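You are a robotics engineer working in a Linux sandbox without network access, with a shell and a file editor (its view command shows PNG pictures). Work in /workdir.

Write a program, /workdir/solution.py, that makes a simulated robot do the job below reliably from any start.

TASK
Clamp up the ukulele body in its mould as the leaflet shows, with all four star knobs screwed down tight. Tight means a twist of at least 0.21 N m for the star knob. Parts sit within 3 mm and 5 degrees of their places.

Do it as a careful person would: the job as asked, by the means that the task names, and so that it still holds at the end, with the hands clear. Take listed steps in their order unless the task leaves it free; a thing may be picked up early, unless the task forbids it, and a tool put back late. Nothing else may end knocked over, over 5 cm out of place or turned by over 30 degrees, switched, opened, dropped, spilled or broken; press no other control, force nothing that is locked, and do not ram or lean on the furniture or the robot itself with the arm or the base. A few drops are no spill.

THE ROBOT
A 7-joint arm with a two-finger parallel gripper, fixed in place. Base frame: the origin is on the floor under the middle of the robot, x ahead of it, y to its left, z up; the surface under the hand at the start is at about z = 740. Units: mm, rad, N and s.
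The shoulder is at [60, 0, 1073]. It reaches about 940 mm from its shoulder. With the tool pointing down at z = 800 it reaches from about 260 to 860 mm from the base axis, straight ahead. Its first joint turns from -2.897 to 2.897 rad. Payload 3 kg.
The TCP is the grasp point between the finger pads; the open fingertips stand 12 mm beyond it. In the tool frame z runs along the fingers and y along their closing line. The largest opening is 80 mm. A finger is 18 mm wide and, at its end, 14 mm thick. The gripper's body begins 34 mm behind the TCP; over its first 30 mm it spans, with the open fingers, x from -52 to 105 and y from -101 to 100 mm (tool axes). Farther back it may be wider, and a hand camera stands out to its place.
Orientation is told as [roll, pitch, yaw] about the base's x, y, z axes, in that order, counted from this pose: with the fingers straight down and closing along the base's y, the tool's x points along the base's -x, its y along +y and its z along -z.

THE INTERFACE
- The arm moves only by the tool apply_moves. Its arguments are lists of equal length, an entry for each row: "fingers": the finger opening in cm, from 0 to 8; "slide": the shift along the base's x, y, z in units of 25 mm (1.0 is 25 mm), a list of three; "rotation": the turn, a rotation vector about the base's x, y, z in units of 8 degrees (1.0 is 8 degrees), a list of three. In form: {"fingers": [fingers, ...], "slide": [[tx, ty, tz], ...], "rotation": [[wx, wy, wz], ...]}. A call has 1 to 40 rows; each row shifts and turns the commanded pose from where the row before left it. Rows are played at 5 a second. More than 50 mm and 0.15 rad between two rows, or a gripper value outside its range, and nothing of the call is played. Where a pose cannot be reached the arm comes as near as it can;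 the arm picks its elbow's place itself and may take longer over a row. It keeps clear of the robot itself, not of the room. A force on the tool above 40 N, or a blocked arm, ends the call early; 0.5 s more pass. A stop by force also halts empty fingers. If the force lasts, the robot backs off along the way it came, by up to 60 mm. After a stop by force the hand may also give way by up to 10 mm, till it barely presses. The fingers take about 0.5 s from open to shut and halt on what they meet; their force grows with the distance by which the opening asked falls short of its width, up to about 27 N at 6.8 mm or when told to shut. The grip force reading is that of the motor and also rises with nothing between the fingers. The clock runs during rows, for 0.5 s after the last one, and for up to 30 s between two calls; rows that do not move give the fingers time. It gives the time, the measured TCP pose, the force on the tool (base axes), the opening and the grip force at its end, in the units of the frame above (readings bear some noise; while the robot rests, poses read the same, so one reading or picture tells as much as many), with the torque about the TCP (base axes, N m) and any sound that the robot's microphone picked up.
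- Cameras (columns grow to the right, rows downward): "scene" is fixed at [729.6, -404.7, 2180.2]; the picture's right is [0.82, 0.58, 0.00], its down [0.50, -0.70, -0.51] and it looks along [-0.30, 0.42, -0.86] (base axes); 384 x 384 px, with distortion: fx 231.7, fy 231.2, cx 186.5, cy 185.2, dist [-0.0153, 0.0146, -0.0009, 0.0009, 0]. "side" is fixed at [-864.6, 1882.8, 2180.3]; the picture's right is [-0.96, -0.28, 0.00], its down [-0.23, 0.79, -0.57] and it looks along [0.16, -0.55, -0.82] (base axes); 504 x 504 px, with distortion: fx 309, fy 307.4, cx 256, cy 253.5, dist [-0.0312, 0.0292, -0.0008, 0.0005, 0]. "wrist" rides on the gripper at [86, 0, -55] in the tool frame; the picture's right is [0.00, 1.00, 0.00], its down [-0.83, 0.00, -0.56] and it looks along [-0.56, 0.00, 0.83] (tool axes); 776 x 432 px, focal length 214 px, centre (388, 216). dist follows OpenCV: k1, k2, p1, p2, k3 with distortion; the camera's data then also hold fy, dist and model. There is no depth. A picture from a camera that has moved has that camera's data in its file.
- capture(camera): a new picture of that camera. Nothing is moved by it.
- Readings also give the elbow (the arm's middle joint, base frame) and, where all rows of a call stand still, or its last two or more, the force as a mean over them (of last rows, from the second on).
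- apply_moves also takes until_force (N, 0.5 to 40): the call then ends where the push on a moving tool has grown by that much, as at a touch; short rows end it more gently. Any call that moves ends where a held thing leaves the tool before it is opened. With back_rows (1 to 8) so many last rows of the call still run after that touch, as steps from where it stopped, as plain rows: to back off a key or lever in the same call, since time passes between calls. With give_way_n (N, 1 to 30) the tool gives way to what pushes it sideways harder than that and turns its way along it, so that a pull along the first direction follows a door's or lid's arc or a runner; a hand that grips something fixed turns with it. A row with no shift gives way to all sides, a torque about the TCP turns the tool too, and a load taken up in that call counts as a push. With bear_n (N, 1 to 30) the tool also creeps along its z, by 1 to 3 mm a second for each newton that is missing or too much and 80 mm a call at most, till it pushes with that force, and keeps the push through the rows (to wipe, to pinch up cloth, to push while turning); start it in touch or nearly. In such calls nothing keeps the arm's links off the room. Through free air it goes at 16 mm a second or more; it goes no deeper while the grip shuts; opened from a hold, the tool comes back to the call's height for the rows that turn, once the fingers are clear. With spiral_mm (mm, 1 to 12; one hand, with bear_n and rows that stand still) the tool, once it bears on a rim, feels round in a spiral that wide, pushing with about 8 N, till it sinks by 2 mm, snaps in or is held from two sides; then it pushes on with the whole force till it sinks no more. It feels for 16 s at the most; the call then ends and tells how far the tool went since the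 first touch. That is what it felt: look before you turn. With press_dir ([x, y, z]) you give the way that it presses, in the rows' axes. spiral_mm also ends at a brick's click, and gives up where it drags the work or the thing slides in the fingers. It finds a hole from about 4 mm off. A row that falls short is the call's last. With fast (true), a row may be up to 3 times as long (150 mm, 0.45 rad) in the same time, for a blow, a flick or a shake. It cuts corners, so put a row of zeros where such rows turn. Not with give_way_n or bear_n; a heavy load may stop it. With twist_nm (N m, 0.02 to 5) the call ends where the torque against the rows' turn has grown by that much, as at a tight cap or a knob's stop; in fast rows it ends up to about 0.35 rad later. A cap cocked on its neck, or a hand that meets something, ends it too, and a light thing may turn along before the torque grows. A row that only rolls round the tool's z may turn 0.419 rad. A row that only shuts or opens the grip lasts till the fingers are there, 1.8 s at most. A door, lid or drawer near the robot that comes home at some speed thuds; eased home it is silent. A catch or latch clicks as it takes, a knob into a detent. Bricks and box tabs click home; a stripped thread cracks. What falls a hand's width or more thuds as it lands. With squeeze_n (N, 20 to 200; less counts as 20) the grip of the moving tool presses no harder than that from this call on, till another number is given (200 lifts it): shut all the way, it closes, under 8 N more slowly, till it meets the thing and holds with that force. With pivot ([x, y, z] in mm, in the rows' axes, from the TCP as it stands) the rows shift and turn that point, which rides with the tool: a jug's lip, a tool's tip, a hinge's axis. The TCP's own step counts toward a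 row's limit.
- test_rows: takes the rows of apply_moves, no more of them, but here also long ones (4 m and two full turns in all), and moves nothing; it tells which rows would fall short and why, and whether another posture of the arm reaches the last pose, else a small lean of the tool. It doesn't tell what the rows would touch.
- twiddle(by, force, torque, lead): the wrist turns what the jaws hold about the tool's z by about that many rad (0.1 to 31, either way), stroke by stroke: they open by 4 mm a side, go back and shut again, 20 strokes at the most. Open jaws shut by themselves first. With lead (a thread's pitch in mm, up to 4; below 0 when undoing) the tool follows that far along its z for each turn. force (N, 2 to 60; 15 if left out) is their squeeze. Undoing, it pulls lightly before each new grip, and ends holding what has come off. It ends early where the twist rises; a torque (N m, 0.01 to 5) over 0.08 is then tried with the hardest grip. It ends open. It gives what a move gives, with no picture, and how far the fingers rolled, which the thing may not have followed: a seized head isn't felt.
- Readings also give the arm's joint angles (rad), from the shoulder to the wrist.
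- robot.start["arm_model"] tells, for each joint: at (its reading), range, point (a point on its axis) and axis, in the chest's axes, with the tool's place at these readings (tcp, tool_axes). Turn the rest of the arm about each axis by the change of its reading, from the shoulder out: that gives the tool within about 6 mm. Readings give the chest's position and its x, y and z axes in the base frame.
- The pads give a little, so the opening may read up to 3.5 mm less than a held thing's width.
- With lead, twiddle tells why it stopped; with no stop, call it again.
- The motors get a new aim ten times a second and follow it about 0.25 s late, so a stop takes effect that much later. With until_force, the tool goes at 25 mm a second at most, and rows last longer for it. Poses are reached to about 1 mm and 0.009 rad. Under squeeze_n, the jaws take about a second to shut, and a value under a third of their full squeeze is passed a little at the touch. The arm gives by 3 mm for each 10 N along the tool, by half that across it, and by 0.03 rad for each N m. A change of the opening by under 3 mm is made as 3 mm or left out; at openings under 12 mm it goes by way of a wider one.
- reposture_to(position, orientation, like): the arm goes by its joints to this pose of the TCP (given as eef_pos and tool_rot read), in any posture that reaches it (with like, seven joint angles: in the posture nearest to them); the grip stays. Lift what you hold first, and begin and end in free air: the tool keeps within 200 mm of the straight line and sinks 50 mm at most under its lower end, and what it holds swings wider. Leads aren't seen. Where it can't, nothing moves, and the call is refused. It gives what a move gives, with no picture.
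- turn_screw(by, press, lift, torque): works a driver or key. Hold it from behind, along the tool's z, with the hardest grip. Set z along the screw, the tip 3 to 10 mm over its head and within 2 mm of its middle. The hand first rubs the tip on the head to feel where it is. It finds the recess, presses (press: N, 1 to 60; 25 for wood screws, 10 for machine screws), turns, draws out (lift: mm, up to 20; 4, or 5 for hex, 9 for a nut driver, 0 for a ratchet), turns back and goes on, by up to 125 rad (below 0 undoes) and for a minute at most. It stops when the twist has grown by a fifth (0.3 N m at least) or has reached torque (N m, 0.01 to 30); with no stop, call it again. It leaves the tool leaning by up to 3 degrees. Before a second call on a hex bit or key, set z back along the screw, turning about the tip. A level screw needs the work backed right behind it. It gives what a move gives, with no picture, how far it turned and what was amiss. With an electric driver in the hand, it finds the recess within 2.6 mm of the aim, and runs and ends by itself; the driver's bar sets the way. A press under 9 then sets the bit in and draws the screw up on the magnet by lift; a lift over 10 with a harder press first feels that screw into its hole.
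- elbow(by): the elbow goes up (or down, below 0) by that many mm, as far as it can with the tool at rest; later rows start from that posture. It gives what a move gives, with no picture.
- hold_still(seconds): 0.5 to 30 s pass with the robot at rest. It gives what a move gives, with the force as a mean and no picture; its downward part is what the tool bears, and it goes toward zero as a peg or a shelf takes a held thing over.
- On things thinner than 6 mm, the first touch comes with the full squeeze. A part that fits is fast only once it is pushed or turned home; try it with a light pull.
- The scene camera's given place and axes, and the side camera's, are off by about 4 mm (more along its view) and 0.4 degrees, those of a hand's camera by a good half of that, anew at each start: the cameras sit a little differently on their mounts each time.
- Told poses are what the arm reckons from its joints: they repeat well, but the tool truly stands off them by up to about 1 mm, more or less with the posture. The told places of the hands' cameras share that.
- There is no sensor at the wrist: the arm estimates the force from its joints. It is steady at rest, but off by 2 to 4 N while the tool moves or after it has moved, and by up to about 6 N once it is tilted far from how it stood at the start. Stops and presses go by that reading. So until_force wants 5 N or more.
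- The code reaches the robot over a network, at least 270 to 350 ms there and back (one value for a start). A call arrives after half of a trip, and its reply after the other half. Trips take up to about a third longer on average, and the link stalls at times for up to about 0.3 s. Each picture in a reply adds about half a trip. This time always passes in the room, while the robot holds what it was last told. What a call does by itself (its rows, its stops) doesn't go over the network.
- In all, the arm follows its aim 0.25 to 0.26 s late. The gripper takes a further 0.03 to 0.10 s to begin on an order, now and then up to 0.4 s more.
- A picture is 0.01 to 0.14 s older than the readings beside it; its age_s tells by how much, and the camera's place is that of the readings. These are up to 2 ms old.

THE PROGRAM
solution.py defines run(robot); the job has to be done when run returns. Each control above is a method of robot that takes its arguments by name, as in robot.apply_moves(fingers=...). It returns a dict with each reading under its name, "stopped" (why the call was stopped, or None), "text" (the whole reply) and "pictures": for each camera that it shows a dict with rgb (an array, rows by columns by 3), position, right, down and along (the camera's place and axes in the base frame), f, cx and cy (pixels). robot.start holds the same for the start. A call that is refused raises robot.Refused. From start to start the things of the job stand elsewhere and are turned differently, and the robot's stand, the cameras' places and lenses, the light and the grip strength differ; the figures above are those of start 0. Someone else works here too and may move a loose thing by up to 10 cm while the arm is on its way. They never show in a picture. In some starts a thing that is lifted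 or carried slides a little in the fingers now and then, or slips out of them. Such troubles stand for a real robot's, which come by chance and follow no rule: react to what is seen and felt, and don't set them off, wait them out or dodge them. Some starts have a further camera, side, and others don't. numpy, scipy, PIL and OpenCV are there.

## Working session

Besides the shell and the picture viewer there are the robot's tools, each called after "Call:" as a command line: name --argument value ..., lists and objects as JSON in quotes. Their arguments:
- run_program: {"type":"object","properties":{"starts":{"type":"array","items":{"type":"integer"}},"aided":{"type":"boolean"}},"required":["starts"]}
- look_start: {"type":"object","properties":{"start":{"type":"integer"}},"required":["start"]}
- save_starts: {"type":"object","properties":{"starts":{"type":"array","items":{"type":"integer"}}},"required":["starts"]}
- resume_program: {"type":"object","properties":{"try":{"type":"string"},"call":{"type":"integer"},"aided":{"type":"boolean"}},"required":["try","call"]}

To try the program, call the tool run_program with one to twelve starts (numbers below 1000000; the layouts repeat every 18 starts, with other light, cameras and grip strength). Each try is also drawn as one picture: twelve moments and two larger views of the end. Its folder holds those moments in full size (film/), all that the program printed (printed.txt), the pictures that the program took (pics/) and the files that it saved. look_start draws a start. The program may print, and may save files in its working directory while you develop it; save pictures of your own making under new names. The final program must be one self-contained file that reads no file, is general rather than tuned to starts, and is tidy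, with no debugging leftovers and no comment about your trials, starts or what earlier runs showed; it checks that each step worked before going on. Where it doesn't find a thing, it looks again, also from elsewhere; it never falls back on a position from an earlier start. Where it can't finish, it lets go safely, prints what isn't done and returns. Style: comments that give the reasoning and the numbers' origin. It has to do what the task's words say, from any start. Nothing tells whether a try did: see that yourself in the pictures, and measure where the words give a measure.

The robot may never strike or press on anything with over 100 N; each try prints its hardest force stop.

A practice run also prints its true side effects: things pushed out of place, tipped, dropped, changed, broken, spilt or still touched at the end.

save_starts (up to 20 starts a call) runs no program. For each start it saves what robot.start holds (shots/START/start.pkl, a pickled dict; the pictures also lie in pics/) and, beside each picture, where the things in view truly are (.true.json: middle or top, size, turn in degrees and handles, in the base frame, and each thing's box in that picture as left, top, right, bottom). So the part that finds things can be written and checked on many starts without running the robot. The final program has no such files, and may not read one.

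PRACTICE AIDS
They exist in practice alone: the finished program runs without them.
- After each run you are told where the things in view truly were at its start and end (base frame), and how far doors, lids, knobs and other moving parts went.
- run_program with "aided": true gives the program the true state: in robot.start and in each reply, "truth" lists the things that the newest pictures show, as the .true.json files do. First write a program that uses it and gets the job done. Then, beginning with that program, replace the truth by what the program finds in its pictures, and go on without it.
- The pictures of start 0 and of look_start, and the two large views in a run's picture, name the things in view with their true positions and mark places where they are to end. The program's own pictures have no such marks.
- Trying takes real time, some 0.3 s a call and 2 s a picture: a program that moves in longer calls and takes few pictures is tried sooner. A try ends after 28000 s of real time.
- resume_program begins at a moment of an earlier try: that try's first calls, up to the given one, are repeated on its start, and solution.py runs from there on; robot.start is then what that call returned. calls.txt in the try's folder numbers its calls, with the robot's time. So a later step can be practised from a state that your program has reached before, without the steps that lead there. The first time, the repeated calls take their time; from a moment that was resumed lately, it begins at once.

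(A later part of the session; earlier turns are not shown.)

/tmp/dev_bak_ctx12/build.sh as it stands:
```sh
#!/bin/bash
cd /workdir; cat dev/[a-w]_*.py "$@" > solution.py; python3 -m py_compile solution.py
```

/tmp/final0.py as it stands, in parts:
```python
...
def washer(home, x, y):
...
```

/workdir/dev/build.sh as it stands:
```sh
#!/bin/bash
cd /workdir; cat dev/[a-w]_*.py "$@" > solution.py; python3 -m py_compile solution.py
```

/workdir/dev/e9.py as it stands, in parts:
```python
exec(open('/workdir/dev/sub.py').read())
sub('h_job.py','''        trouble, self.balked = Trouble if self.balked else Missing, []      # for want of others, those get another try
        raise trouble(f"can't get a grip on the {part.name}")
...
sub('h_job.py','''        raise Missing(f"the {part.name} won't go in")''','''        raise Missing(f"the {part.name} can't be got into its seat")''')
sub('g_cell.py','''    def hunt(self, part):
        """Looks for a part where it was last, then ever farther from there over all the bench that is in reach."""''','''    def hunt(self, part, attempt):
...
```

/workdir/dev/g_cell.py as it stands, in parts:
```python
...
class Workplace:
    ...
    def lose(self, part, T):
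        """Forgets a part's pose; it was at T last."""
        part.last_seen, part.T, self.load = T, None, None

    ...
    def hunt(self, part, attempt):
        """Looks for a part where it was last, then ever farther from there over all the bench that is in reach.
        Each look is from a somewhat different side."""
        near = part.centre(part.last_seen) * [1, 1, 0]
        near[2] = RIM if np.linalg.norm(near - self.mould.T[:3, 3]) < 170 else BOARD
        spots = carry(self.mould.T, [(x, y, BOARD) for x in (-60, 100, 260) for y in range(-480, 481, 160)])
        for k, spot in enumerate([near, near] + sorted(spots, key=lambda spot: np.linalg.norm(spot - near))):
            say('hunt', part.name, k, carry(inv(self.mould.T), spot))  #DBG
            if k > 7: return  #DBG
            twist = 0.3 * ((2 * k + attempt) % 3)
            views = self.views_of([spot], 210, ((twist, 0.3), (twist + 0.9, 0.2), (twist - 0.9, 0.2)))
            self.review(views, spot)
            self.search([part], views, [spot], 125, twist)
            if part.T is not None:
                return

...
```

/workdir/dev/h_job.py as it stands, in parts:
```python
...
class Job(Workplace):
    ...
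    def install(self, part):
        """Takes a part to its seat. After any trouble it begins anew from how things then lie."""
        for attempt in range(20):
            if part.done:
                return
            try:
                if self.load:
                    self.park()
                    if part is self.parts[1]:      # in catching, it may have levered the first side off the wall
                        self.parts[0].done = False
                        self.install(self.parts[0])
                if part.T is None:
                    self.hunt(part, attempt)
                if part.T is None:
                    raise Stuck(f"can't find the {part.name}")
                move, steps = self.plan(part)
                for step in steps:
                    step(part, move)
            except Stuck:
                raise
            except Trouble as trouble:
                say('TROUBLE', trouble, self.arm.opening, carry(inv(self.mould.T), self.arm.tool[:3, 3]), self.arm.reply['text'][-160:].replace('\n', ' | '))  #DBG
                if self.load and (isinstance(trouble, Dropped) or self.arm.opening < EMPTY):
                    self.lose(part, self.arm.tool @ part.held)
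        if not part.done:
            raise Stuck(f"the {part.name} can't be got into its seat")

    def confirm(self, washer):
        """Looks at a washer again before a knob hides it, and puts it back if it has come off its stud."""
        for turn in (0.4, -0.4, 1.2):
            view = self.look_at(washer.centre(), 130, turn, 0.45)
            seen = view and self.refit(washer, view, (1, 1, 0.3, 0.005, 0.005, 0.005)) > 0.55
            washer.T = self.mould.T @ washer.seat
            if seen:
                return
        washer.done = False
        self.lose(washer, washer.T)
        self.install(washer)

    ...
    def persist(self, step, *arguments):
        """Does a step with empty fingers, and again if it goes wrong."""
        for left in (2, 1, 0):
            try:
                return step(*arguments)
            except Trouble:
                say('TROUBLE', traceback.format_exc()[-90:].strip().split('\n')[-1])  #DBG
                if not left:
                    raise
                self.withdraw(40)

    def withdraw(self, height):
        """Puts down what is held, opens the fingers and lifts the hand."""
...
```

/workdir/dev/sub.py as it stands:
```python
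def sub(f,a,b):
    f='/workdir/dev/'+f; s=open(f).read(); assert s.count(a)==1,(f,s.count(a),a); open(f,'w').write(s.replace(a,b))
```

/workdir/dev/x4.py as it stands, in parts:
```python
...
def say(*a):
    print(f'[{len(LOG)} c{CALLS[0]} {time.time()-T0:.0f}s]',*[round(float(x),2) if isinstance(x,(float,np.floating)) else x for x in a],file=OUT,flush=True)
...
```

View /tmp/knobs055.png

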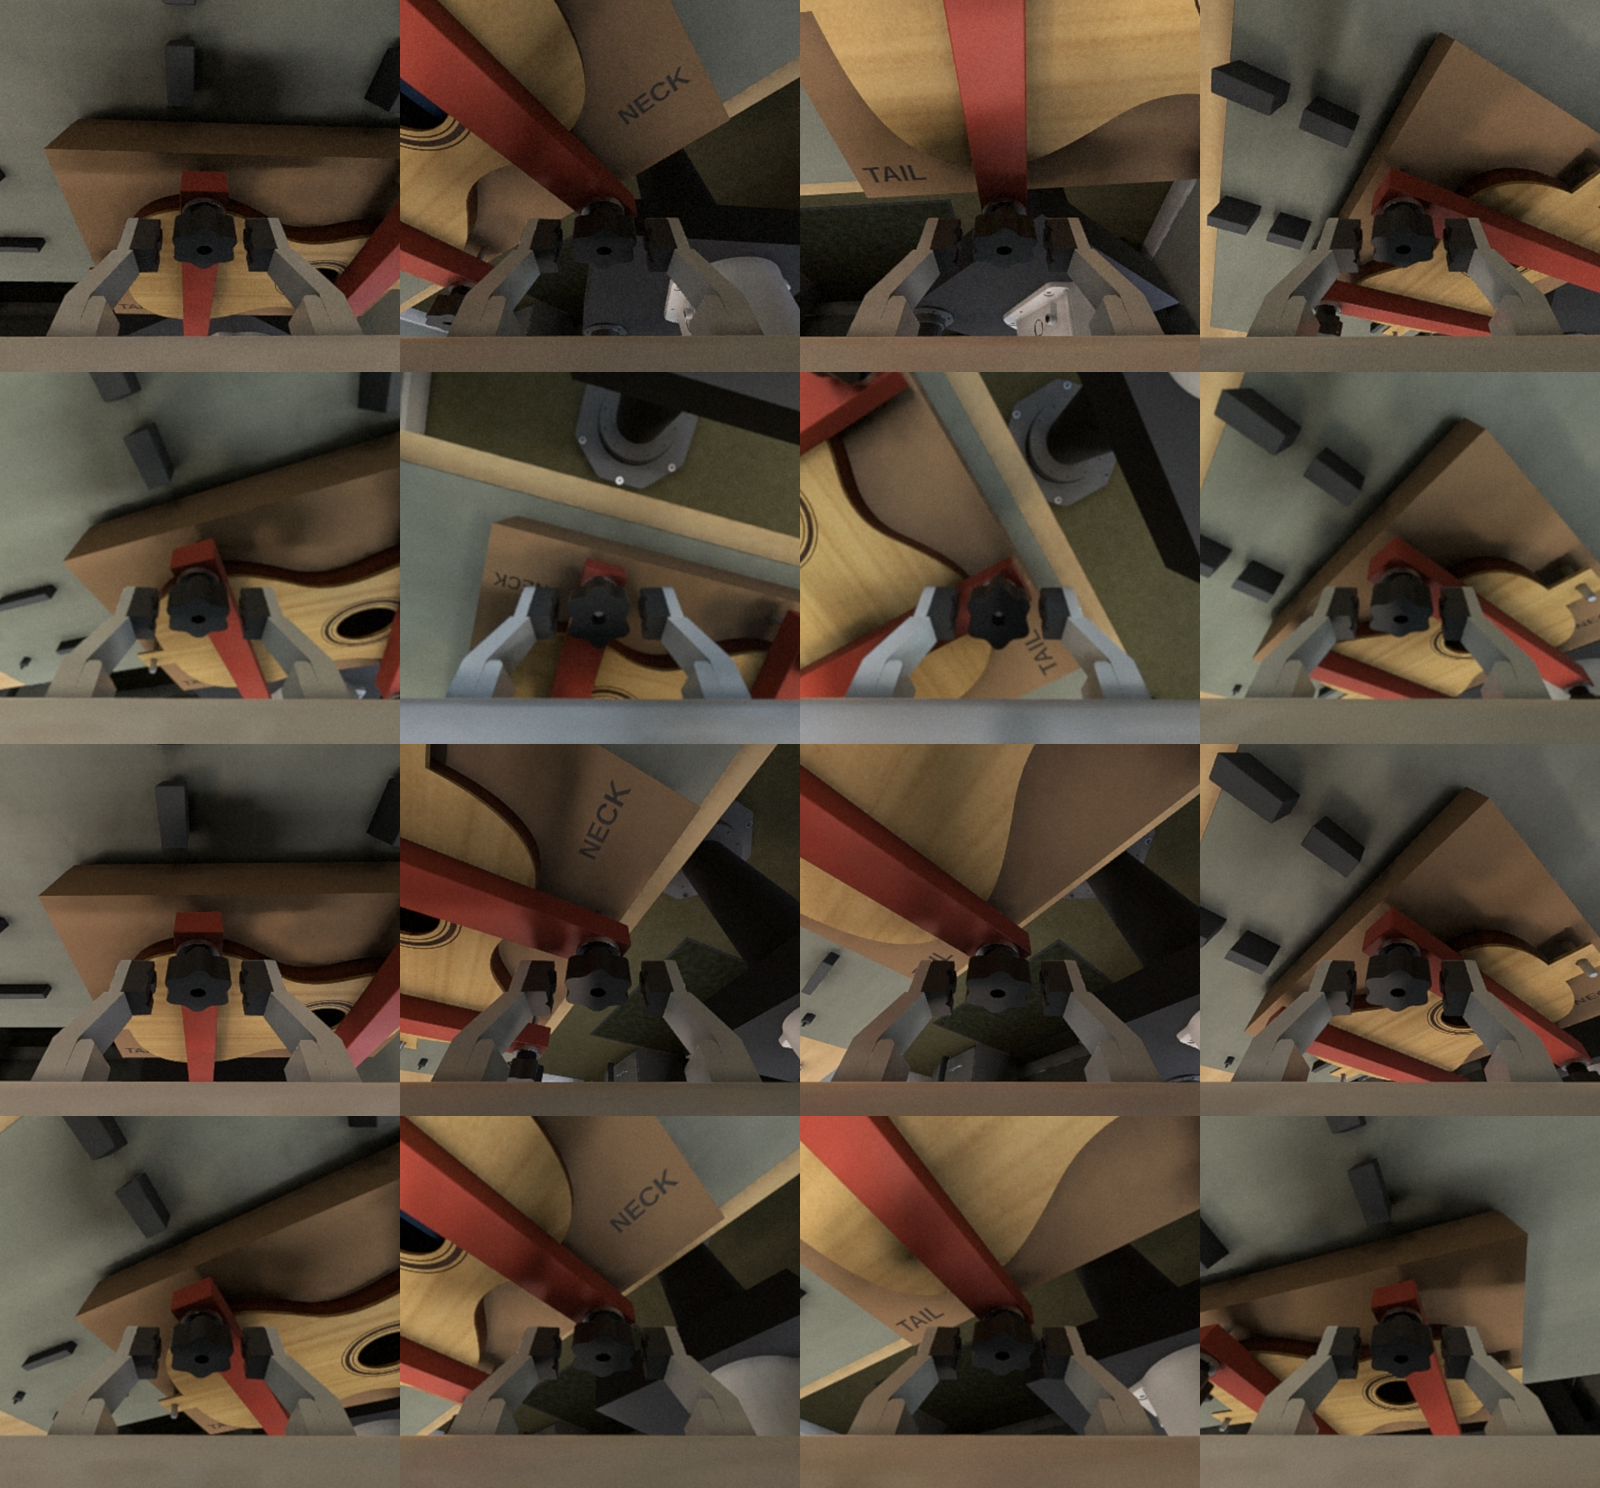

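```bash
cd /workdir && python3 - <<'P'
exec(open('/workdir/dev/sub.py').read())
sub('h_job.py',"""            except Trouble as trouble:
                say('TROUBLE', trouble, self.arm.opening""","""            except Trouble as trouble:
                print(f"Trying again, since {trouble}.")
                say('TROUBLE', trouble, self.arm.opening""")
sub('h_job.py',"""            except Trouble:
                say('TROUBLE', traceback.format_exc()[-90:].strip().split('\\n')[-1])  #DBG
                if not left:
                    raise
                self.withdraw(40)""","""            except Trouble as trouble:
                say('TROUBLE', traceback.format_exc()[-90:].strip().split('\\n')[-1])  #DBG
                if not left:
                    raise
                print(f"Trying again, since {trouble}.")
                self.withdraw(40)""")
sub('h_job.py',"""        washer.done = False
        self.lose(washer, washer.T)""","""        print(f"Trying again, since the {washer.name} isn't on its stud.")
        washer.done = False
        self.lose(washer, washer.T)""")
sub('g_cell.py',"""            if k > 7: return  #DBG
""","")
P
grep -n "raise \(Trouble\|Dropped\|Stuck\)" dev/[a-w]_*.py | cut -c1-150; dev/build.sh dev/x4.py
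```

```text
dev/e_arm.py:236:                raise Dropped("a part slipped from the fingers")
dev/e_arm.py:249:            raise Trouble(stopped or "the arm didn't get where it was sent")
dev/g_cell.py:44:            raise Trouble("no clear way for the arm")
dev/g_cell.py:70:        raise Trouble("the mould isn't to be seen")
dev/g_cell.py:93:            raise Trouble("the mould doesn't look as it should")
dev/h_job.py:35:            raise Dropped(f"the {part.name} is gone from the fingers")
dev/h_job.py:101:        raise Trouble(f"can't get a grip on the {part.name}")
dev/h_job.py:116:            raise Trouble(f"the {part.name} isn't where it was")
dev/h_job.py:118:            raise Trouble(f"the {part.name} has shifted")
dev/h_job.py:160:            raise Trouble(f"the fingers didn't get hold of the {part.name}")
dev/h_job.py:199:        raise Stuck(f"there is no room to put the {part.name} down")
dev/h_job.py:219:                raise Trouble(f"the {part.name} has slid too far in the fingers")
dev/h_job.py:239:        raise Trouble(f"the {part.name} doesn't go in")
dev/h_job.py:258:            raise Trouble(f"can't make out how the {part.name} is held")
dev/h_job.py:287:        raise Trouble(f"the {part.name} isn't in its seat")
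dev/h_job.py:303:                    raise Stuck(f"can't find the {part.name}")
dev/h_job.py:315:            raise Stuck(f"the {part.name} can't be got into its seat")
dev/h_job.py:353:            raise Trouble("the fingers don't get round a star knob")
dev/h_job.py:395:            raise Trouble("a star knob isn't to be seen on its stud")
dev/h_job.py:407:        raise Trouble("a star knob doesn't run down its thread")
dev/h_job.py:423:        raise Trouble("a star knob doesn't come tight")
```

```bash
cd /workdir && sed -i 's/Trying again, since /Trying again: /' dev/h_job.py && grep -n "Trying again" dev/h_job.py && dev/build.sh dev/x4.py
```

```text
310:                print(f"Trying again: {trouble}.")
325:        print(f"Trying again: the {washer.name} isn't on its stud.")
435:                print(f"Trying again: {trouble}.")
```

Call:
run_program --starts '[217,219,221,222,225,233,223,220,229,216,226,231]'

```text
start 217: the program ran to its end; ended at 1641 s after 830 calls; force stops 0; side effects: none; picture: runs/056_start217/film.png
truly, at the start (base frame, mm): bent side middle [565.0, 109.0, 778.0], turned -135.0 degrees; bent side middle [484.0, 190.0, 778.0], turned -135.0 degrees; neck block middle [612.0, 376.0, 778.0], turned -139.0 degrees; tail block middle [745.0, 305.0, 747.0], turned -64.0 degrees; waist spreader middle [652.0, 283.0, 765.0], turned 32.0 degrees; medium brace middle [730.0, 153.0, 766.0], turned -45.0 degrees; short brace middle [672.0, 212.0, 766.0], turned 45.0 degrees; long brace middle [603.0, 26.0, 766.0], turned -45.0 degrees; soundboard middle [157.0, 564.0, 768.0], turned 45.0 degrees; clamp bar middle [435.0, 463.0, 787.0], turned 45.0 degrees; clamp bar middle [472.0, 500.0, 787.0], turned 45.0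 degrees; thick washer middle [13.0, 581.0, 764.0], turned -45.0 degrees; thick washer middle [62.0, 631.0, 764.0], turned -45.0 degrees; thick washer middle [112.0, 680.0, 764.0], turned -45.0 degrees; thick washer middle [161.0, 730.0, 764.0], turned -45.0 degrees; star knob middle [162.0, 822.0, 762.0], turned 58.0 degrees
truly, at the end (base frame, mm): bent side middle [354.0, 382.0, 787.0], turned -45.0 degrees; bent side middle [295.0, 322.0, 787.0], turned -45.0 degrees; neck block middle [395.0, 281.0, 787.0], turned -45.0 degrees; waist spreader middle [343.0, 334.0, 774.0], turned -45.0 degrees; soundboard middle [324.0, 352.0, 813.0], turned -45.0 degrees; clamp bar middle [286.0, 392.0, 822.0], turned -45.0 degrees; clamp bar middle [377.0, 300.0, 822.0], turned -45.0 degrees; thick washer middle [358.0, 464.0, 832.0], turned -167.0 degrees; thick washer middle [212.0, 319.0, 832.0], turned -136.0 degrees; thick washer middle [303.0, 227.0, 832.0], turned -155.0 degrees; star knob middle [449.0, 373.0, 843.0], turned 2.0 degrees; star knob middle [357.0, 465.0, 843.0], turned 165.0 degrees; star knob middle [304.0, 227.0, 843.0], turned 60.0 degrees; star knob middle [212.0, 319.0, 843.0], turned -56.0 degrees; body mould middle [324.0, 352.0, 800.0], turned -45.0 degrees; mould workboard middle [357.0, 385.0, 759.0], turned -45.0 degrees
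truly, parts that move: care kit box right lid wing turns from 90 (shut) to 0 (open) degrees: 0 at the start, 0 to 0 on the way, 0 at the end; care kit box right side turns from 90 (shut) to 0 (open) degrees: 0 at the start, 0 to 0 on the way, 0 at the end; care kit box right front ear turns from 90 (shut) to 0 (open) degrees: -0 at the start, -0 to -0 on the way, -0 at the end
done

start 219: the program ran to its end; ended at 2118 s after 1008 calls; force stops 0; side effects: none; picture: runs/056_start219/film.png
truly, at the start (base frame, mm): bent side middle [427.0, -272.0, 778.0], turned 180.0 degrees; bent side middle [427.0, -158.0, 778.0], turned 180.0 degrees; neck block middle [619.0, -172.0, 778.0], turned 18.0 degrees; tail block middle [707.0, -181.0, 747.0], turned 43.0 degrees; waist spreader middle [656.0, -278.0, 765.0], turned -34.0 degrees; medium brace middle [575.0, -358.0, 766.0], turned -90.0 degrees; short brace middle [575.0, -275.0, 766.0], turned 0.0 degrees; long brace middle [395.0, -358.0, 766.0], turned -90.0 degrees; soundboard middle [460.0, 338.0, 768.0], turned 0.0 degrees; clamp bar middle [585.0, 70.0, 787.0], turned 0.0 degrees; clamp bar middle [637.0, 70.0, 787.0], turned 0.0 degrees; thick washer middle [370.0, 452.0, 764.0], turned -90.0 degrees; thick washer middle [440.0, 452.0, 764.0], turned -90.0 degrees; thick washer middle [510.0, 452.0, 764.0], turned -90.0 degrees; thick washer middle [580.0, 452.0, 764.0], turned -90.0 degrees; star knob middle [422.0, 525.0, 762.0], turned -37.0 degrees
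truly, at the end (base frame, mm): bent side middle [467.0, 71.0, 787.0], turned -91.0 degrees; bent side middle [383.0, 72.0, 787.0], turned -90.0 degrees; neck block middle [424.0, -28.0, 787.0], turned 90.0 degrees; tail block middle [426.0, 176.0, 787.0], turned -90.0 degrees; waist spreader middle [425.0, 45.0, 774.0], turned -90.0 degrees; soundboard middle [425.0, 71.0, 813.0], turned -91.0 degrees; clamp bar middle [426.0, 127.0, 822.0], turned -91.0 degrees; clamp bar middle [424.0, -3.0, 822.0], turned -90.0 degrees; thick washer middle [528.0, 127.0, 832.0], turned 112.0 degrees; thick washer middle [322.0, -2.0, 832.0], turned -114.0 degrees; star knob middle [528.0, -3.0, 843.0], turned 168.0 degrees; star knob middle [322.0, -1.0, 843.0], turned 49.0 degrees; star knob middle [529.0, 127.0, 843.0], turned 94.0 degrees; body mould middle [425.0, 72.0, 800.0], turned -90.0 degrees; mould workboard middle [475.0, 70.0, 759.0], turned -90.0 degrees; mould leaflet middle [827.0, 150.0, 873.0], turned -86.0 degrees
truly, parts that move: care kit box right lid wing turns from 90 (shut) to 0 (open) degrees: 0 at the start, 0 to 0 on the way, 0 at the end; care kit box right side turns from 90 (shut) to 0 (open) degrees: 0 at the start, 0 to 0 on the way, 0 at the end; care kit box right back ear turns from 90 (shut) to 0 (open) degrees: 0 at the start, 0 to 0 on the way, 0 at the end; care kit box right front ear turns from 90 (shut) to 0 (open) degrees: -0 at the start, -0 to -0 on the way, -0 at the end
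done

start 221: the program ran to its end; ended at 1808 s after 910 calls; force stops 0; side effects: none; picture: runs/056_start221/film.png
truly, at the start (base frame, mm): bent side middle [601.0, 74.0, 778.0], turned -135.0 degrees; bent side middle [519.0, 155.0, 778.0], turned -135.0 degrees; neck block middle [647.0, 343.0, 778.0], turned 142.0 degrees; tail block middle [809.0, 247.0, 747.0], turned 126.0 degrees; waist spreader middle [749.0, 294.0, 760.0], turned 159.0 degrees; medium brace middle [766.0, 118.0, 766.0], turned -45.0 degrees; short brace middle [707.0, 177.0, 766.0], turned 45.0 degrees; long brace middle [639.0, -9.0, 766.0], turned -45.0 degrees; soundboard middle [192.0, 529.0, 768.0], turned 45.0 degrees; clamp bar middle [470.0, 428.0, 787.0], turned 45.0 degrees; clamp bar middle [507.0, 465.0, 787.0], turned 45.0 degrees; thick washer middle [147.0, 645.0, 764.0], turned -45.0 degrees; thick washer middle [197.0, 694.0, 764.0], turned -45.0 degrees; star knob middle [-47.0, 594.0, 753.0], turned 43.0 degrees; star knob middle [37.0, 606.0, 762.0], turned -45.0 degrees; star knob middle [-75.0, 560.0, 749.0], turned 171.0 degrees
truly, at the end (base frame, mm): bent side middle [390.0, 346.0, 787.0], turned -45.0 degrees; bent side middle [329.0, 286.0, 787.0], turned -45.0 degrees; neck block middle [430.0, 246.0, 787.0], turned 135.0 degrees; tail block middle [286.0, 391.0, 787.0], turned -45.0 degrees; waist spreader middle [378.0, 298.0, 774.0], turned -45.0 degrees; medium brace middle [416.0, 260.0, 806.0], turned -45.0 degrees; short brace middle [364.0, 310.0, 806.0], turned -45.0 degrees; long brace middle [321.0, 355.0, 806.0], turned -45.0 degrees; soundboard middle [360.0, 317.0, 813.0], turned -45.0 degrees; clamp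 bar middle [320.0, 356.0, 822.0], turned -45.0 degrees; clamp bar middle [411.0, 264.0, 822.0], turned -45.0 degrees; thick washer middle [392.0, 429.0, 832.0], turned -136.0 degrees; thick washer middle [247.0, 283.0, 832.0], turned -135.0 degrees; thick washer middle [484.0, 336.0, 832.0], turned -135.0 degrees; thick washer middle [339.0, 191.0, 832.0], turned -176.0 degrees; star knob middle [247.0, 283.0, 843.0], turned -72.0 degrees
Trying again: a part slipped from the fingers.
Trying again: a part slipped from the fingers.
Trying again: a part slipped from the fingers.
done

start 222: the program ran to its end; ended at 1527 s after 812 calls; force stops 0; side effects: none; picture: runs/056_start222/film.png
truly, at the start (base frame, mm): bent side middle [671.0, 145.0, 778.0], turned -135.0 degrees; bent side middle [590.0, 226.0, 778.0], turned -135.0 degrees; neck block middle [716.0, 423.0, 778.0], turned 55.0 degrees; tail block middle [826.0, 341.0, 765.0], turned -140.0 degrees; waist spreader middle [773.0, 332.0, 765.0], turned 29.0 degrees; medium brace middle [837.0, 189.0, 766.0], turned -45.0 degrees; short brace middle [778.0, 247.0, 766.0], turned 45.0 degrees; long brace middle [709.0, 62.0, 766.0], turned -45.0 degrees; soundboard middle [263.0, 600.0, 768.0], turned 45.0 degrees; clamp bar middle [541.0, 499.0, 787.0], turned 45.0 degrees; clamp bar middle [578.0, 535.0, 787.0], turned 45.0 degrees; thick washer middle [119.0, 617.0, 764.0], turned -45.0 degrees; thick washer middle [168.0, 666.0, 764.0], turned -45.0 degrees; thick washer middle [218.0, 716.0, 764.0], turned -45.0 degrees; thick washer middle [267.0, 765.0, 764.0], turned -45.0 degrees; star knob middle [40.0, 674.0, 749.0], turned -160.0 degrees
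truly, at the end (base frame, mm): bent side middle [461.0, 418.0, 787.0], turned -45.0 degrees; bent side middle [401.0, 358.0, 787.0], turned -45.0 degrees; neck block middle [502.0, 317.0, 787.0], turned 134.0 degrees; tail block middle [357.0, 461.0, 787.0], turned -44.0 degrees; waist spreader middle [450.0, 369.0, 774.0], turned -45.0 degrees; medium brace middle [487.0, 331.0, 806.0], turned -45.0 degrees; short brace middle [437.0, 382.0, 806.0], turned -45.0 degrees; long brace middle [392.0, 427.0, 806.0], turned -45.0 degrees; soundboard middle [431.0, 388.0, 813.0], turned -45.0 degrees; clamp bar middle [392.0, 428.0, 822.0], turned -45.0 degrees; clamp bar middle [483.0, 335.0, 822.0], turned -45.0 degrees; thick washer middle [464.0, 499.0, 832.0], turned -135.0 degrees; thick washer middle [319.0, 354.0, 832.0], turned -134.0 degrees; thick washer middle [411.0, 263.0, 832.0], turned -118.0 degrees; star knob middle [464.0, 500.0, 843.0], turned 129.0 degrees; star knob middle [411.0, 262.0, 843.0], turned -69.0 degrees
done

start 225: the program ran to its end; ended at 1687 s after 878 calls; force stops 0; side effects: none; picture: runs/056_start225/film.png
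truly, at the start (base frame, mm): bent side middle [636.0, 109.0, 778.0], turned -135.0 degrees; bent side middle [555.0, 190.0, 778.0], turned -135.0 degrees; neck block middle [757.0, 355.0, 765.0], turned 164.0 degrees; tail block middle [695.0, 333.0, 778.0], turned -64.0 degrees; waist spreader middle [828.0, 298.0, 749.0], turned -91.0 degrees; medium brace middle [801.0, 153.0, 766.0], turned -45.0 degrees; short brace middle [742.0, 212.0, 766.0], turned 45.0 degrees; long brace middle [674.0, 26.0, 766.0], turned -45.0 degrees; soundboard middle [228.0, 564.0, 768.0], turned 45.0 degrees; clamp bar middle [506.0, 463.0, 787.0], turned 45.0 degrees; clamp bar middle [542.0, 500.0, 787.0], turned 45.0 degrees; thick washer middle [83.0, 581.0, 764.0], turned -45.0 degrees; thick washer middle [133.0, 631.0, 764.0], turned -45.0 degrees; thick washer middle [182.0, 680.0, 764.0], turned -45.0 degrees; thick washer middle [232.0, 730.0, 764.0], turned -45.0 degrees; star knob middle [-56.0, 606.0, 749.0], turned -109.0 degrees
truly, at the end (base frame, mm): bent side middle [425.0, 382.0, 787.0], turned -45.0 degrees; bent side middle [365.0, 322.0, 787.0], turned -45.0 degrees; neck block middle [466.0, 281.0, 787.0], turned 135.0 degrees; tail block middle [321.0, 426.0, 787.0], turned -45.0 degrees; waist spreader middle [414.0, 334.0, 774.0], turned 135.0 degrees; medium brace middle [452.0, 296.0, 806.0], turned -45.0 degrees; short brace middle [400.0, 346.0, 806.0], turned -45.0 degrees; long brace middle [356.0, 391.0, 806.0], turned -45.0 degrees; soundboard middle [395.0, 352.0, 813.0], turned -45.0 degrees; clamp bar middle [356.0, 392.0, 822.0], turned -45.0 degrees; clamp bar middle [448.0, 300.0, 822.0], turned -45.0 degrees; thick washer middle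 [428.0, 464.0, 832.0], turned -135.0 degrees; thick washer middle [283.0, 319.0, 832.0], turned -136.0 degrees; thick washer middle [520.0, 372.0, 832.0], turned -136.0 degrees; thick washer middle [374.0, 227.0, 832.0], turned -110.0 degrees; star knob middle [520.0, 373.0, 843.0], turned -176.0 degrees
done

start 233: the program ran to its end; ended at 1729 s after 877 calls; force stops 0; side effects: none; picture: runs/056_start233/film.png
truly, at the start (base frame, mm): bent side middle [477.0, -222.0, 778.0], turned 180.0 degrees; bent side middle [477.0, -108.0, 778.0], turned 180.0 degrees; neck block middle [741.0, -261.0, 765.0], turned -102.0 degrees; tail block middle [741.0, -154.0, 765.0], turned 143.0 degrees; waist spreader middle [658.0, -85.0, 765.0], turned -177.0 degrees; medium brace middle [625.0, -308.0, 766.0], turned -90.0 degrees; short brace middle [625.0, -225.0, 766.0], turned 0.0 degrees; long brace middle [445.0, -308.0, 766.0], turned -90.0 degrees; soundboard middle [510.0, 388.0, 768.0], turned 0.0 degrees; clamp bar middle [635.0, 120.0, 787.0], turned 0.0 degrees; clamp bar middle [687.0, 120.0, 787.0], turned 0.0 degrees; thick washer middle [420.0, 502.0, 764.0], turned -90.0 degrees; thick washer middle [490.0, 502.0, 764.0], turned -90.0 degrees; thick washer middle [560.0, 502.0, 764.0], turned -90.0 degrees; thick washer middle [630.0, 502.0, 764.0], turned -90.0 degrees; star knob middle [473.0, 591.0, 753.0], turned -12.0 degrees
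truly, at the end (base frame, mm): bent side middle [521.0, 119.0, 787.0], turned -90.0 degrees; bent side middle [436.0, 119.0, 787.0], turned -90.0 degrees; neck block middle [479.0, 18.0, 787.0], turned -90.0 degrees; tail block middle [478.0, 224.0, 787.0], turned -90.0 degrees; waist spreader middle [479.0, 92.0, 774.0], turned 90.0 degrees; medium brace middle [479.0, 39.0, 806.0], turned -90.0 degrees; long brace middle [478.0, 174.0, 806.0], turned -90.0 degrees; soundboard middle [479.0, 119.0, 813.0], turned -90.0 degrees; clamp bar middle [479.0, 175.0, 822.0], turned -90.0 degrees; clamp bar middle [479.0, 45.0, 822.0], turned -90.0 degrees; thick washer middle [581.0, 175.0, 832.0], turned 156.0 degrees; thick washer middle [375.0, 176.0, 832.0], turned 157.0 degrees; thick washer middle [375.0, 45.0, 832.0], turned 148.0 degrees; star knob middle [376.0, 45.0, 843.0], turned -104.0 degrees; star knob middle [582.0, 45.0, 843.0], turned 22.0 degrees; star knob middle [581.0, 175.0, 843.0], turned 81.0 degrees
done

start 223: the program ran to its end; ended at 1950 s after 919 calls; force stops 0; side effects: none; picture: runs/056_start223/film.png
truly, at the start (base frame, mm): bent side middle [565.0, 109.0, 778.0], turned -135.0 degrees; bent side middle [484.0, 190.0, 778.0], turned -135.0 degrees; neck block middle [723.0, 336.0, 751.0], turned -116.0 degrees; tail block middle [763.0, 308.0, 747.0], turned -125.0 degrees; waist spreader middle [704.0, 244.0, 765.0], turned 45.0 degrees; medium brace middle [730.0, 153.0, 766.0], turned -45.0 degrees; short brace middle [672.0, 212.0, 766.0], turned 45.0 degrees; long brace middle [603.0, 26.0, 766.0], turned -45.0 degrees; soundboard middle [157.0, 564.0, 768.0], turned 45.0 degrees; clamp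 bar middle [435.0, 463.0, 787.0], turned 45.0 degrees; clamp bar middle [472.0, 500.0, 787.0], turned 45.0 degrees; thick washer middle [13.0, 581.0, 764.0], turned -45.0 degrees; thick washer middle [62.0, 631.0, 764.0], turned -45.0 degrees; thick washer middle [112.0, 680.0, 764.0], turned -45.0 degrees; thick washer middle [161.0, 730.0, 764.0], turned -45.0 degrees; star knob middle [-43.0, 609.0, 762.0], turned -10.0 degrees
truly, at the end (base frame, mm): bent side middle [354.0, 382.0, 787.0], turned -45.0 degrees; bent side middle [294.0, 323.0, 787.0], turned -45.0 degrees; neck block middle [396.0, 281.0, 787.0], turned 134.0 degrees; tail block middle [251.0, 426.0, 787.0], turned -45.0 degrees; waist spreader middle [343.0, 334.0, 774.0], turned -45.0 degrees; soundboard middle [324.0, 353.0, 813.0], turned -45.0 degrees; clamp bar middle [284.0, 393.0, 822.0], turned -45.0 degrees; clamp bar middle [377.0, 300.0, 822.0], turned -45.0 degrees; thick washer middle [358.0, 465.0, 832.0], turned -53.0 degrees; thick washer middle [303.0, 227.0, 832.0], turned -68.0 degrees; star knob middle [358.0, 465.0, 843.0], turned -176.0 degrees; star knob middle [449.0, 373.0, 843.0], turned 163.0 degrees; star knob middle [304.0, 227.0, 843.0], turned -113.0 degrees; body mould middle [324.0, 352.0, 800.0], turned -45.0 degrees; mould workboard middle [357.0, 386.0, 759.0], turned -45.0 degrees; mould leaflet middle [580.0, 586.0, 873.0], turned -45.0 degrees
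Trying again: the bent side isn't where it was.
Trying again: the tail block isn't where it was.
done

start 220: the program ran to its end; ended at 1768 s after 899 calls; force stops 0; side effects: none; picture: runs/056_start220/film.png
truly, at the start (base frame, mm): bent side middle [577.0, -322.0, 778.0], turned -180.0 degrees; bent side middle [577.0, -208.0, 778.0], turned -180.0 degrees; neck block middle [839.0, -258.0, 765.0], turned -161.0 degrees; tail block middle [831.0, -329.0, 765.0], turned 160.0 degrees; waist spreader middle [776.0, -295.0, 765.0], turned 11.0 degrees; medium brace middle [725.0, -408.0, 766.0], turned -90.0 degrees; short brace middle [725.0, -325.0, 766.0], turned 0.0 degrees; long brace middle [545.0, -408.0, 766.0], turned -90.0 degrees; soundboard middle [610.0, 288.0, 768.0], turned 0.0 degrees; clamp bar middle [735.0, 20.0, 787.0], turned 0.0 degrees; clamp bar middle [787.0, 20.0, 787.0], turned 0.0 degrees; thick washer middle [520.0, 402.0, 764.0], turned -90.0 degrees; thick washer middle [590.0, 402.0, 764.0], turned -90.0 degrees; thick washer middle [660.0, 402.0, 764.0], turned -90.0 degrees; thick washer middle [730.0, 402.0, 764.0], turned -90.0 degrees; star knob middle [506.0, 450.0, 762.0], turned -84.0 degrees
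truly, at the end (base frame, mm): bent side middle [622.0, 20.0, 787.0], turned -90.0 degrees; bent side middle [537.0, 19.0, 787.0], turned -90.0 degrees; neck block middle [579.0, -82.0, 787.0], turned -90.0 degrees; waist spreader middle [578.0, -8.0, 774.0], turned -90.0 degrees; soundboard middle [579.0, 19.0, 813.0], turned -90.0 degrees; clamp bar middle [579.0, 76.0, 822.0], turned -90.0 degrees; clamp bar middle [579.0, -54.0, 822.0], turned -90.0 degrees; thick washer middle [681.0, 75.0, 832.0], turned -179.0 degrees; thick washer middle [476.0, -55.0, 832.0], turned -158.0 degrees; star knob middle [682.0, 75.0, 843.0], turned -128.0 degrees; star knob middle [476.0, -55.0, 843.0], turned -148.0 degrees; star knob middle [682.0, -55.0, 843.0], turned 2.0 degrees; star knob middle [476.0, 75.0, 842.0], turned 18.0 degrees; body mould middle [579.0, 19.0, 800.0], turned -90.0 degrees; mould workboard middle [625.0, 20.0, 759.0], turned -90.0 degrees; mould leaflet middle [961.0, 67.0, 873.0], turned -92.0 degrees
truly, parts that move: care kit box right lid wing turns from 90 (shut) to 0 (open) degrees: 0 at the start, 0 to 0 on the way, 0 at the end; care kit box right side turns from 90 (shut) to 0 (open) degrees: 0 at the start, 0 to 0 on the way, 0 at the end
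Trying again: the star knob isn't where it was.
Trying again: a part slipped from the fingers.
done

start 229: the program ran to its end; ended at 1954 s after 951 calls; force stops 0; side effects: none; picture: runs/056_start229/film.png
truly, at the start (base frame, mm): bent side middle [627.0, -322.0, 778.0], turned -180.0 degrees; bent side middle [627.0, -207.0, 778.0], turned -180.0 degrees; neck block middle [785.0, -226.0, 778.0], turned -68.0 degrees; tail block middle [850.0, -128.0, 778.0], turned 120.0 degrees; waist spreader middle [894.0, -299.0, 749.0], turned -99.0 degrees; medium brace middle [775.0, -408.0, 766.0], turned -90.0 degrees; short brace middle [775.0, -325.0, 766.0], turned 0.0 degrees; long brace middle [595.0, -408.0, 766.0], turned -90.0 degrees; soundboard middle [660.0, 288.0, 768.0], turned 0.0 degrees; clamp bar middle [785.0, 20.0, 787.0], turned 0.0 degrees; clamp bar middle [837.0, 20.0, 787.0], turned 0.0 degrees; thick washer middle [570.0, 402.0, 764.0], turned -90.0 degrees; thick washer middle [640.0, 402.0, 764.0], turned -90.0 degrees; thick washer middle [710.0, 402.0, 764.0], turned -90.0 degrees; thick washer middle [780.0, 402.0, 764.0], turned -90.0 degrees; star knob middle [489.0, 502.0, 749.0], turned -85.0 degrees
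truly, at the end (base frame, mm): bent side middle [670.0, 20.0, 787.0], turned -90.0 degrees; bent side middle [585.0, 20.0, 787.0], turned -90.0 degrees; tail block middle [628.0, 125.0, 787.0], turned -90.0 degrees; waist spreader middle [628.0, -7.0, 774.0], turned 90.0 degrees; long brace middle [627.0, 75.0, 806.0], turned -90.0 degrees; soundboard middle [628.0, 20.0, 813.0], turned -90.0 degrees; clamp bar middle [628.0, 75.0, 822.0], turned -90.0 degrees; clamp bar middle [628.0, -53.0, 822.0], turned -90.0 degrees; thick washer middle [731.0, 76.0, 832.0], turned 158.0 degrees; thick washer middle [526.0, -54.0, 831.0], turned -135.0 degrees; star knob middle [525.0, -54.0, 842.0], turned -65.0 degrees; star knob middle [731.0, 76.0, 843.0], turned 174.0 degrees; star knob middle [731.0, -54.0, 843.0], turned 61.0 degrees; body mould middle [628.0, 20.0, 800.0], turned -90.0 degrees; mould workboard middle [675.0, 20.0, 759.0], turned -90.0 degrees; mould leaflet middle [1026.0, 31.0, 873.0], turned -88.0 degrees
Trying again: a part slipped from the fingers.
done

start 216: the program ran to its end; ended at 2364 s after 1157 calls; force stops 0; side effects: none; picture: runs/056_start216/film.png
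truly, at the start (base frame, mm): bent side middle [427.0, -322.0, 778.0], turned 180.0 degrees; bent side middle [427.0, -208.0, 778.0], turned 180.0 degrees; neck block middle [712.0, -249.0, 751.0], turned -167.0 degrees; tail block middle [705.0, -140.0, 747.0], turned -85.0 degrees; waist spreader middle [692.0, -382.0, 749.0], turned -101.0 degrees; medium brace middle [575.0, -408.0, 766.0], turned -90.0 degrees; short brace middle [575.0, -325.0, 766.0], turned 0.0 degrees; long brace middle [395.0, -408.0, 766.0], turned -90.0 degrees; soundboard middle [460.0, 288.0, 768.0], turned 0.0 degrees; clamp bar middle [585.0, 20.0, 787.0], turned 0.0 degrees; clamp bar middle [637.0, 20.0, 787.0], turned 0.0 degrees; thick washer middle [370.0, 402.0, 764.0], turned -90.0 degrees; thick washer middle [440.0, 402.0, 764.0], turned -90.0 degrees; thick washer middle [510.0, 402.0, 764.0], turned -90.0 degrees; thick washer middle [580.0, 402.0, 764.0], turned -90.0 degrees; star knob middle [292.0, 440.0, 762.0], turned 130.0 degrees
truly, at the end (base frame, mm): bent side middle [469.0, 19.0, 787.0], turned -90.0 degrees; bent side middle [384.0, 19.0, 787.0], turned -90.0 degrees; neck block middle [426.0, -81.0, 787.0], turned 90.0 degrees; tail block middle [427.0, 124.0, 787.0], turned -89.0 degrees; waist spreader middle [427.0, -7.0, 774.0], turned 90.0 degrees; long brace middle [427.0, 74.0, 806.0], turned -90.0 degrees; soundboard middle [427.0, 20.0, 813.0], turned -90.0 degrees; clamp bar middle [428.0, 76.0, 822.0], turned -90.0 degrees; clamp bar middle [426.0, -56.0, 822.0], turned -90.0 degrees; thick washer middle [530.0, 75.0, 831.0], turned 158.0 degrees; thick washer middle [325.0, 76.0, 831.0], turned -137.0 degrees; thick washer middle [323.0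, -55.0, 831.0], turned -137.0 degrees; star knob middle [530.0, 75.0, 842.0], turned -123.0 degrees; star knob middle [324.0, -54.0, 842.0], turned -92.0 degrees; star knob middle [530.0, -55.0, 842.0], turned 73.0 degrees; star knob middle [324.0, 76.0, 842.0], turned -132.0 degrees
Trying again: the bent side isn't where it was.
done

start 226: the program ran to its end; ended at 1778 s after 883 calls; force stops 0; side effects: none; picture: runs/056_start226/film.png
truly, at the start (base frame, mm): bent side middle [565.0, 109.0, 778.0], turned -135.0 degrees; bent side middle [484.0, 190.0, 778.0], turned -135.0 degrees; neck block middle [737.0, 229.0, 778.0], turned 94.0 degrees; tail block middle [664.0, 398.0, 759.0], turned 110.0 degrees; waist spreader middle [694.0, 352.0, 749.0], turned -173.0 degrees; medium brace middle [730.0, 153.0, 766.0], turned -45.0 degrees; short brace middle [672.0, 212.0, 766.0], turned 45.0 degrees; long brace middle [603.0, 26.0, 766.0], turned -45.0 degrees; soundboard middle [157.0, 564.0, 768.0], turned 45.0 degrees; clamp bar middle [435.0, 463.0, 787.0], turned 45.0 degrees; clamp bar middle [472.0, 500.0, 787.0], turned 45.0 degrees; body mould middle [324.0, 352.0, 800.0], turned -45.0 degrees; mould workboard middle [357.0, 385.0, 759.0], turned -45.0 degrees
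truly, at the end (base frame, mm): bent side middle [355.0, 382.0, 787.0], turned -45.0 degrees; bent side middle [295.0, 322.0, 787.0], turned -45.0 degrees; neck block middle [396.0, 281.0, 787.0], turned 135.0 degrees; tail block middle [250.0, 426.0, 787.0], turned -45.0 degrees; waist spreader middle [344.0, 334.0, 774.0], turned 135.0 degrees; soundboard middle [325.0, 352.0, 813.0], turned -45.0 degrees; clamp bar middle [285.0, 392.0, 822.0], turned -45.0 degrees; clamp bar middle [378.0, 300.0, 822.0], turned -45.0 degrees; thick washer middle [358.0, 464.0, 832.0], turned -155.0 degrees; thick washer middle [212.0, 319.0, 832.0], turned -136.0 degrees; star knob middle [450.0, 373.0, 843.0], turned 8.0 degrees; star knob middle [212.0, 319.0, 843.0], turned 112.0 degrees; star knob middle [358.0, 465.0, 843.0], turned 105.0 degrees; body mould middle [325.0, 352.0, 800.0], turned -45.0 degrees; mould workboard middle [357.0, 385.0, 759.0], turned -45.0 degrees; mould leaflet middle [586.0, 662.0, 873.0], turned -52.0 degrees
done

start 231: the program ran to its end; ended at 1689 s after 832 calls; force stops 0; side effects: none; picture: runs/056_start231/film.png
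truly, at the start (base frame, mm): bent side middle [636.0, 109.0, 778.0], turned -135.0 degrees; bent side middle [555.0, 190.0, 778.0], turned -135.0 degrees; neck block middle [770.0, 347.0, 765.0], turned -113.0 degrees; tail block middle [690.0, 378.0, 778.0], turned 98.0 degrees; waist spreader middle [804.0, 251.0, 765.0], turned -166.0 degrees; medium brace middle [801.0, 153.0, 766.0], turned -45.0 degrees; short brace middle [742.0, 212.0, 766.0], turned 45.0 degrees; soundboard middle [228.0, 564.0, 768.0], turned 45.0 degrees; clamp bar middle [506.0, 463.0, 787.0], turned 45.0 degrees; clamp bar middle [542.0, 500.0, 787.0], turned 45.0 degrees; thick washer middle [83.0, 581.0, 764.0], turned -45.0 degrees; thick washer middle [133.0, 631.0, 764.0], turned -45.0 degrees; thick washer middle [182.0, 680.0, 764.0], turned -45.0 degrees; thick washer middle [232.0, 730.0, 764.0], turned -45.0 degrees; star knob middle [-2.0, 561.0, 762.0], turned -64.0 degrees; star knob middle [70.0, 670.0, 762.0], turned 9.0 degrees
truly, at the end (base frame, mm): bent side middle [425.0, 382.0, 787.0], turned -45.0 degrees; bent side middle [365.0, 322.0, 787.0], turned -45.0 degrees; neck block middle [466.0, 281.0, 787.0], turned -44.0 degrees; waist spreader middle [414.0, 334.0, 774.0], turned 135.0 degrees; soundboard middle [395.0, 352.0, 813.0], turned -45.0 degrees; clamp bar middle [356.0, 392.0, 822.0], turned -45.0 degrees; clamp bar middle [447.0, 301.0, 822.0], turned -45.0 degrees; thick washer middle [429.0, 465.0, 832.0], turned -180.0 degrees; thick washer middle [374.0, 227.0, 832.0], turned 180.0 degrees; star knob middle [428.0, 464.0, 843.0], turned -150.0 degrees; star knob middle [520.0, 372.0, 843.0], turned -87.0 degrees; star knob middle [374.0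, 227.0, 843.0], turned -36.0 degrees; body mould middle [395.0, 352.0, 800.0], turned -45.0 degrees; mould workboard middle [428.0, 386.0, 759.0], turned -45.0 degrees; mould leaflet middle [626.0, 669.0, 873.0], turned -52.0 degrees; pedalboard middle [499.0, 456.0, 617.0], turned -45.0 degrees
truly, parts that move: care kit box lid turns from 90 (shut) to 0 (open) degrees: 0 at the start, 0 to 0 on the way, 0 at the end; care kit box right lid wing turns from 90 (shut) to 0 (open) degrees: 0 at the start, 0 to 0 on the way, 0 at the end; care kit box right side turns from 90 (shut) to 0 (open) degrees: 0 at the start, 0 to 0 on the way, 0 at the end; care kit box right front ear turns from 90 (shut) to 0 (open) degrees: -0 at the start, -0 to -0 on the way, -0 at the end
Trying again: a part slipped from the fingers.
done
```

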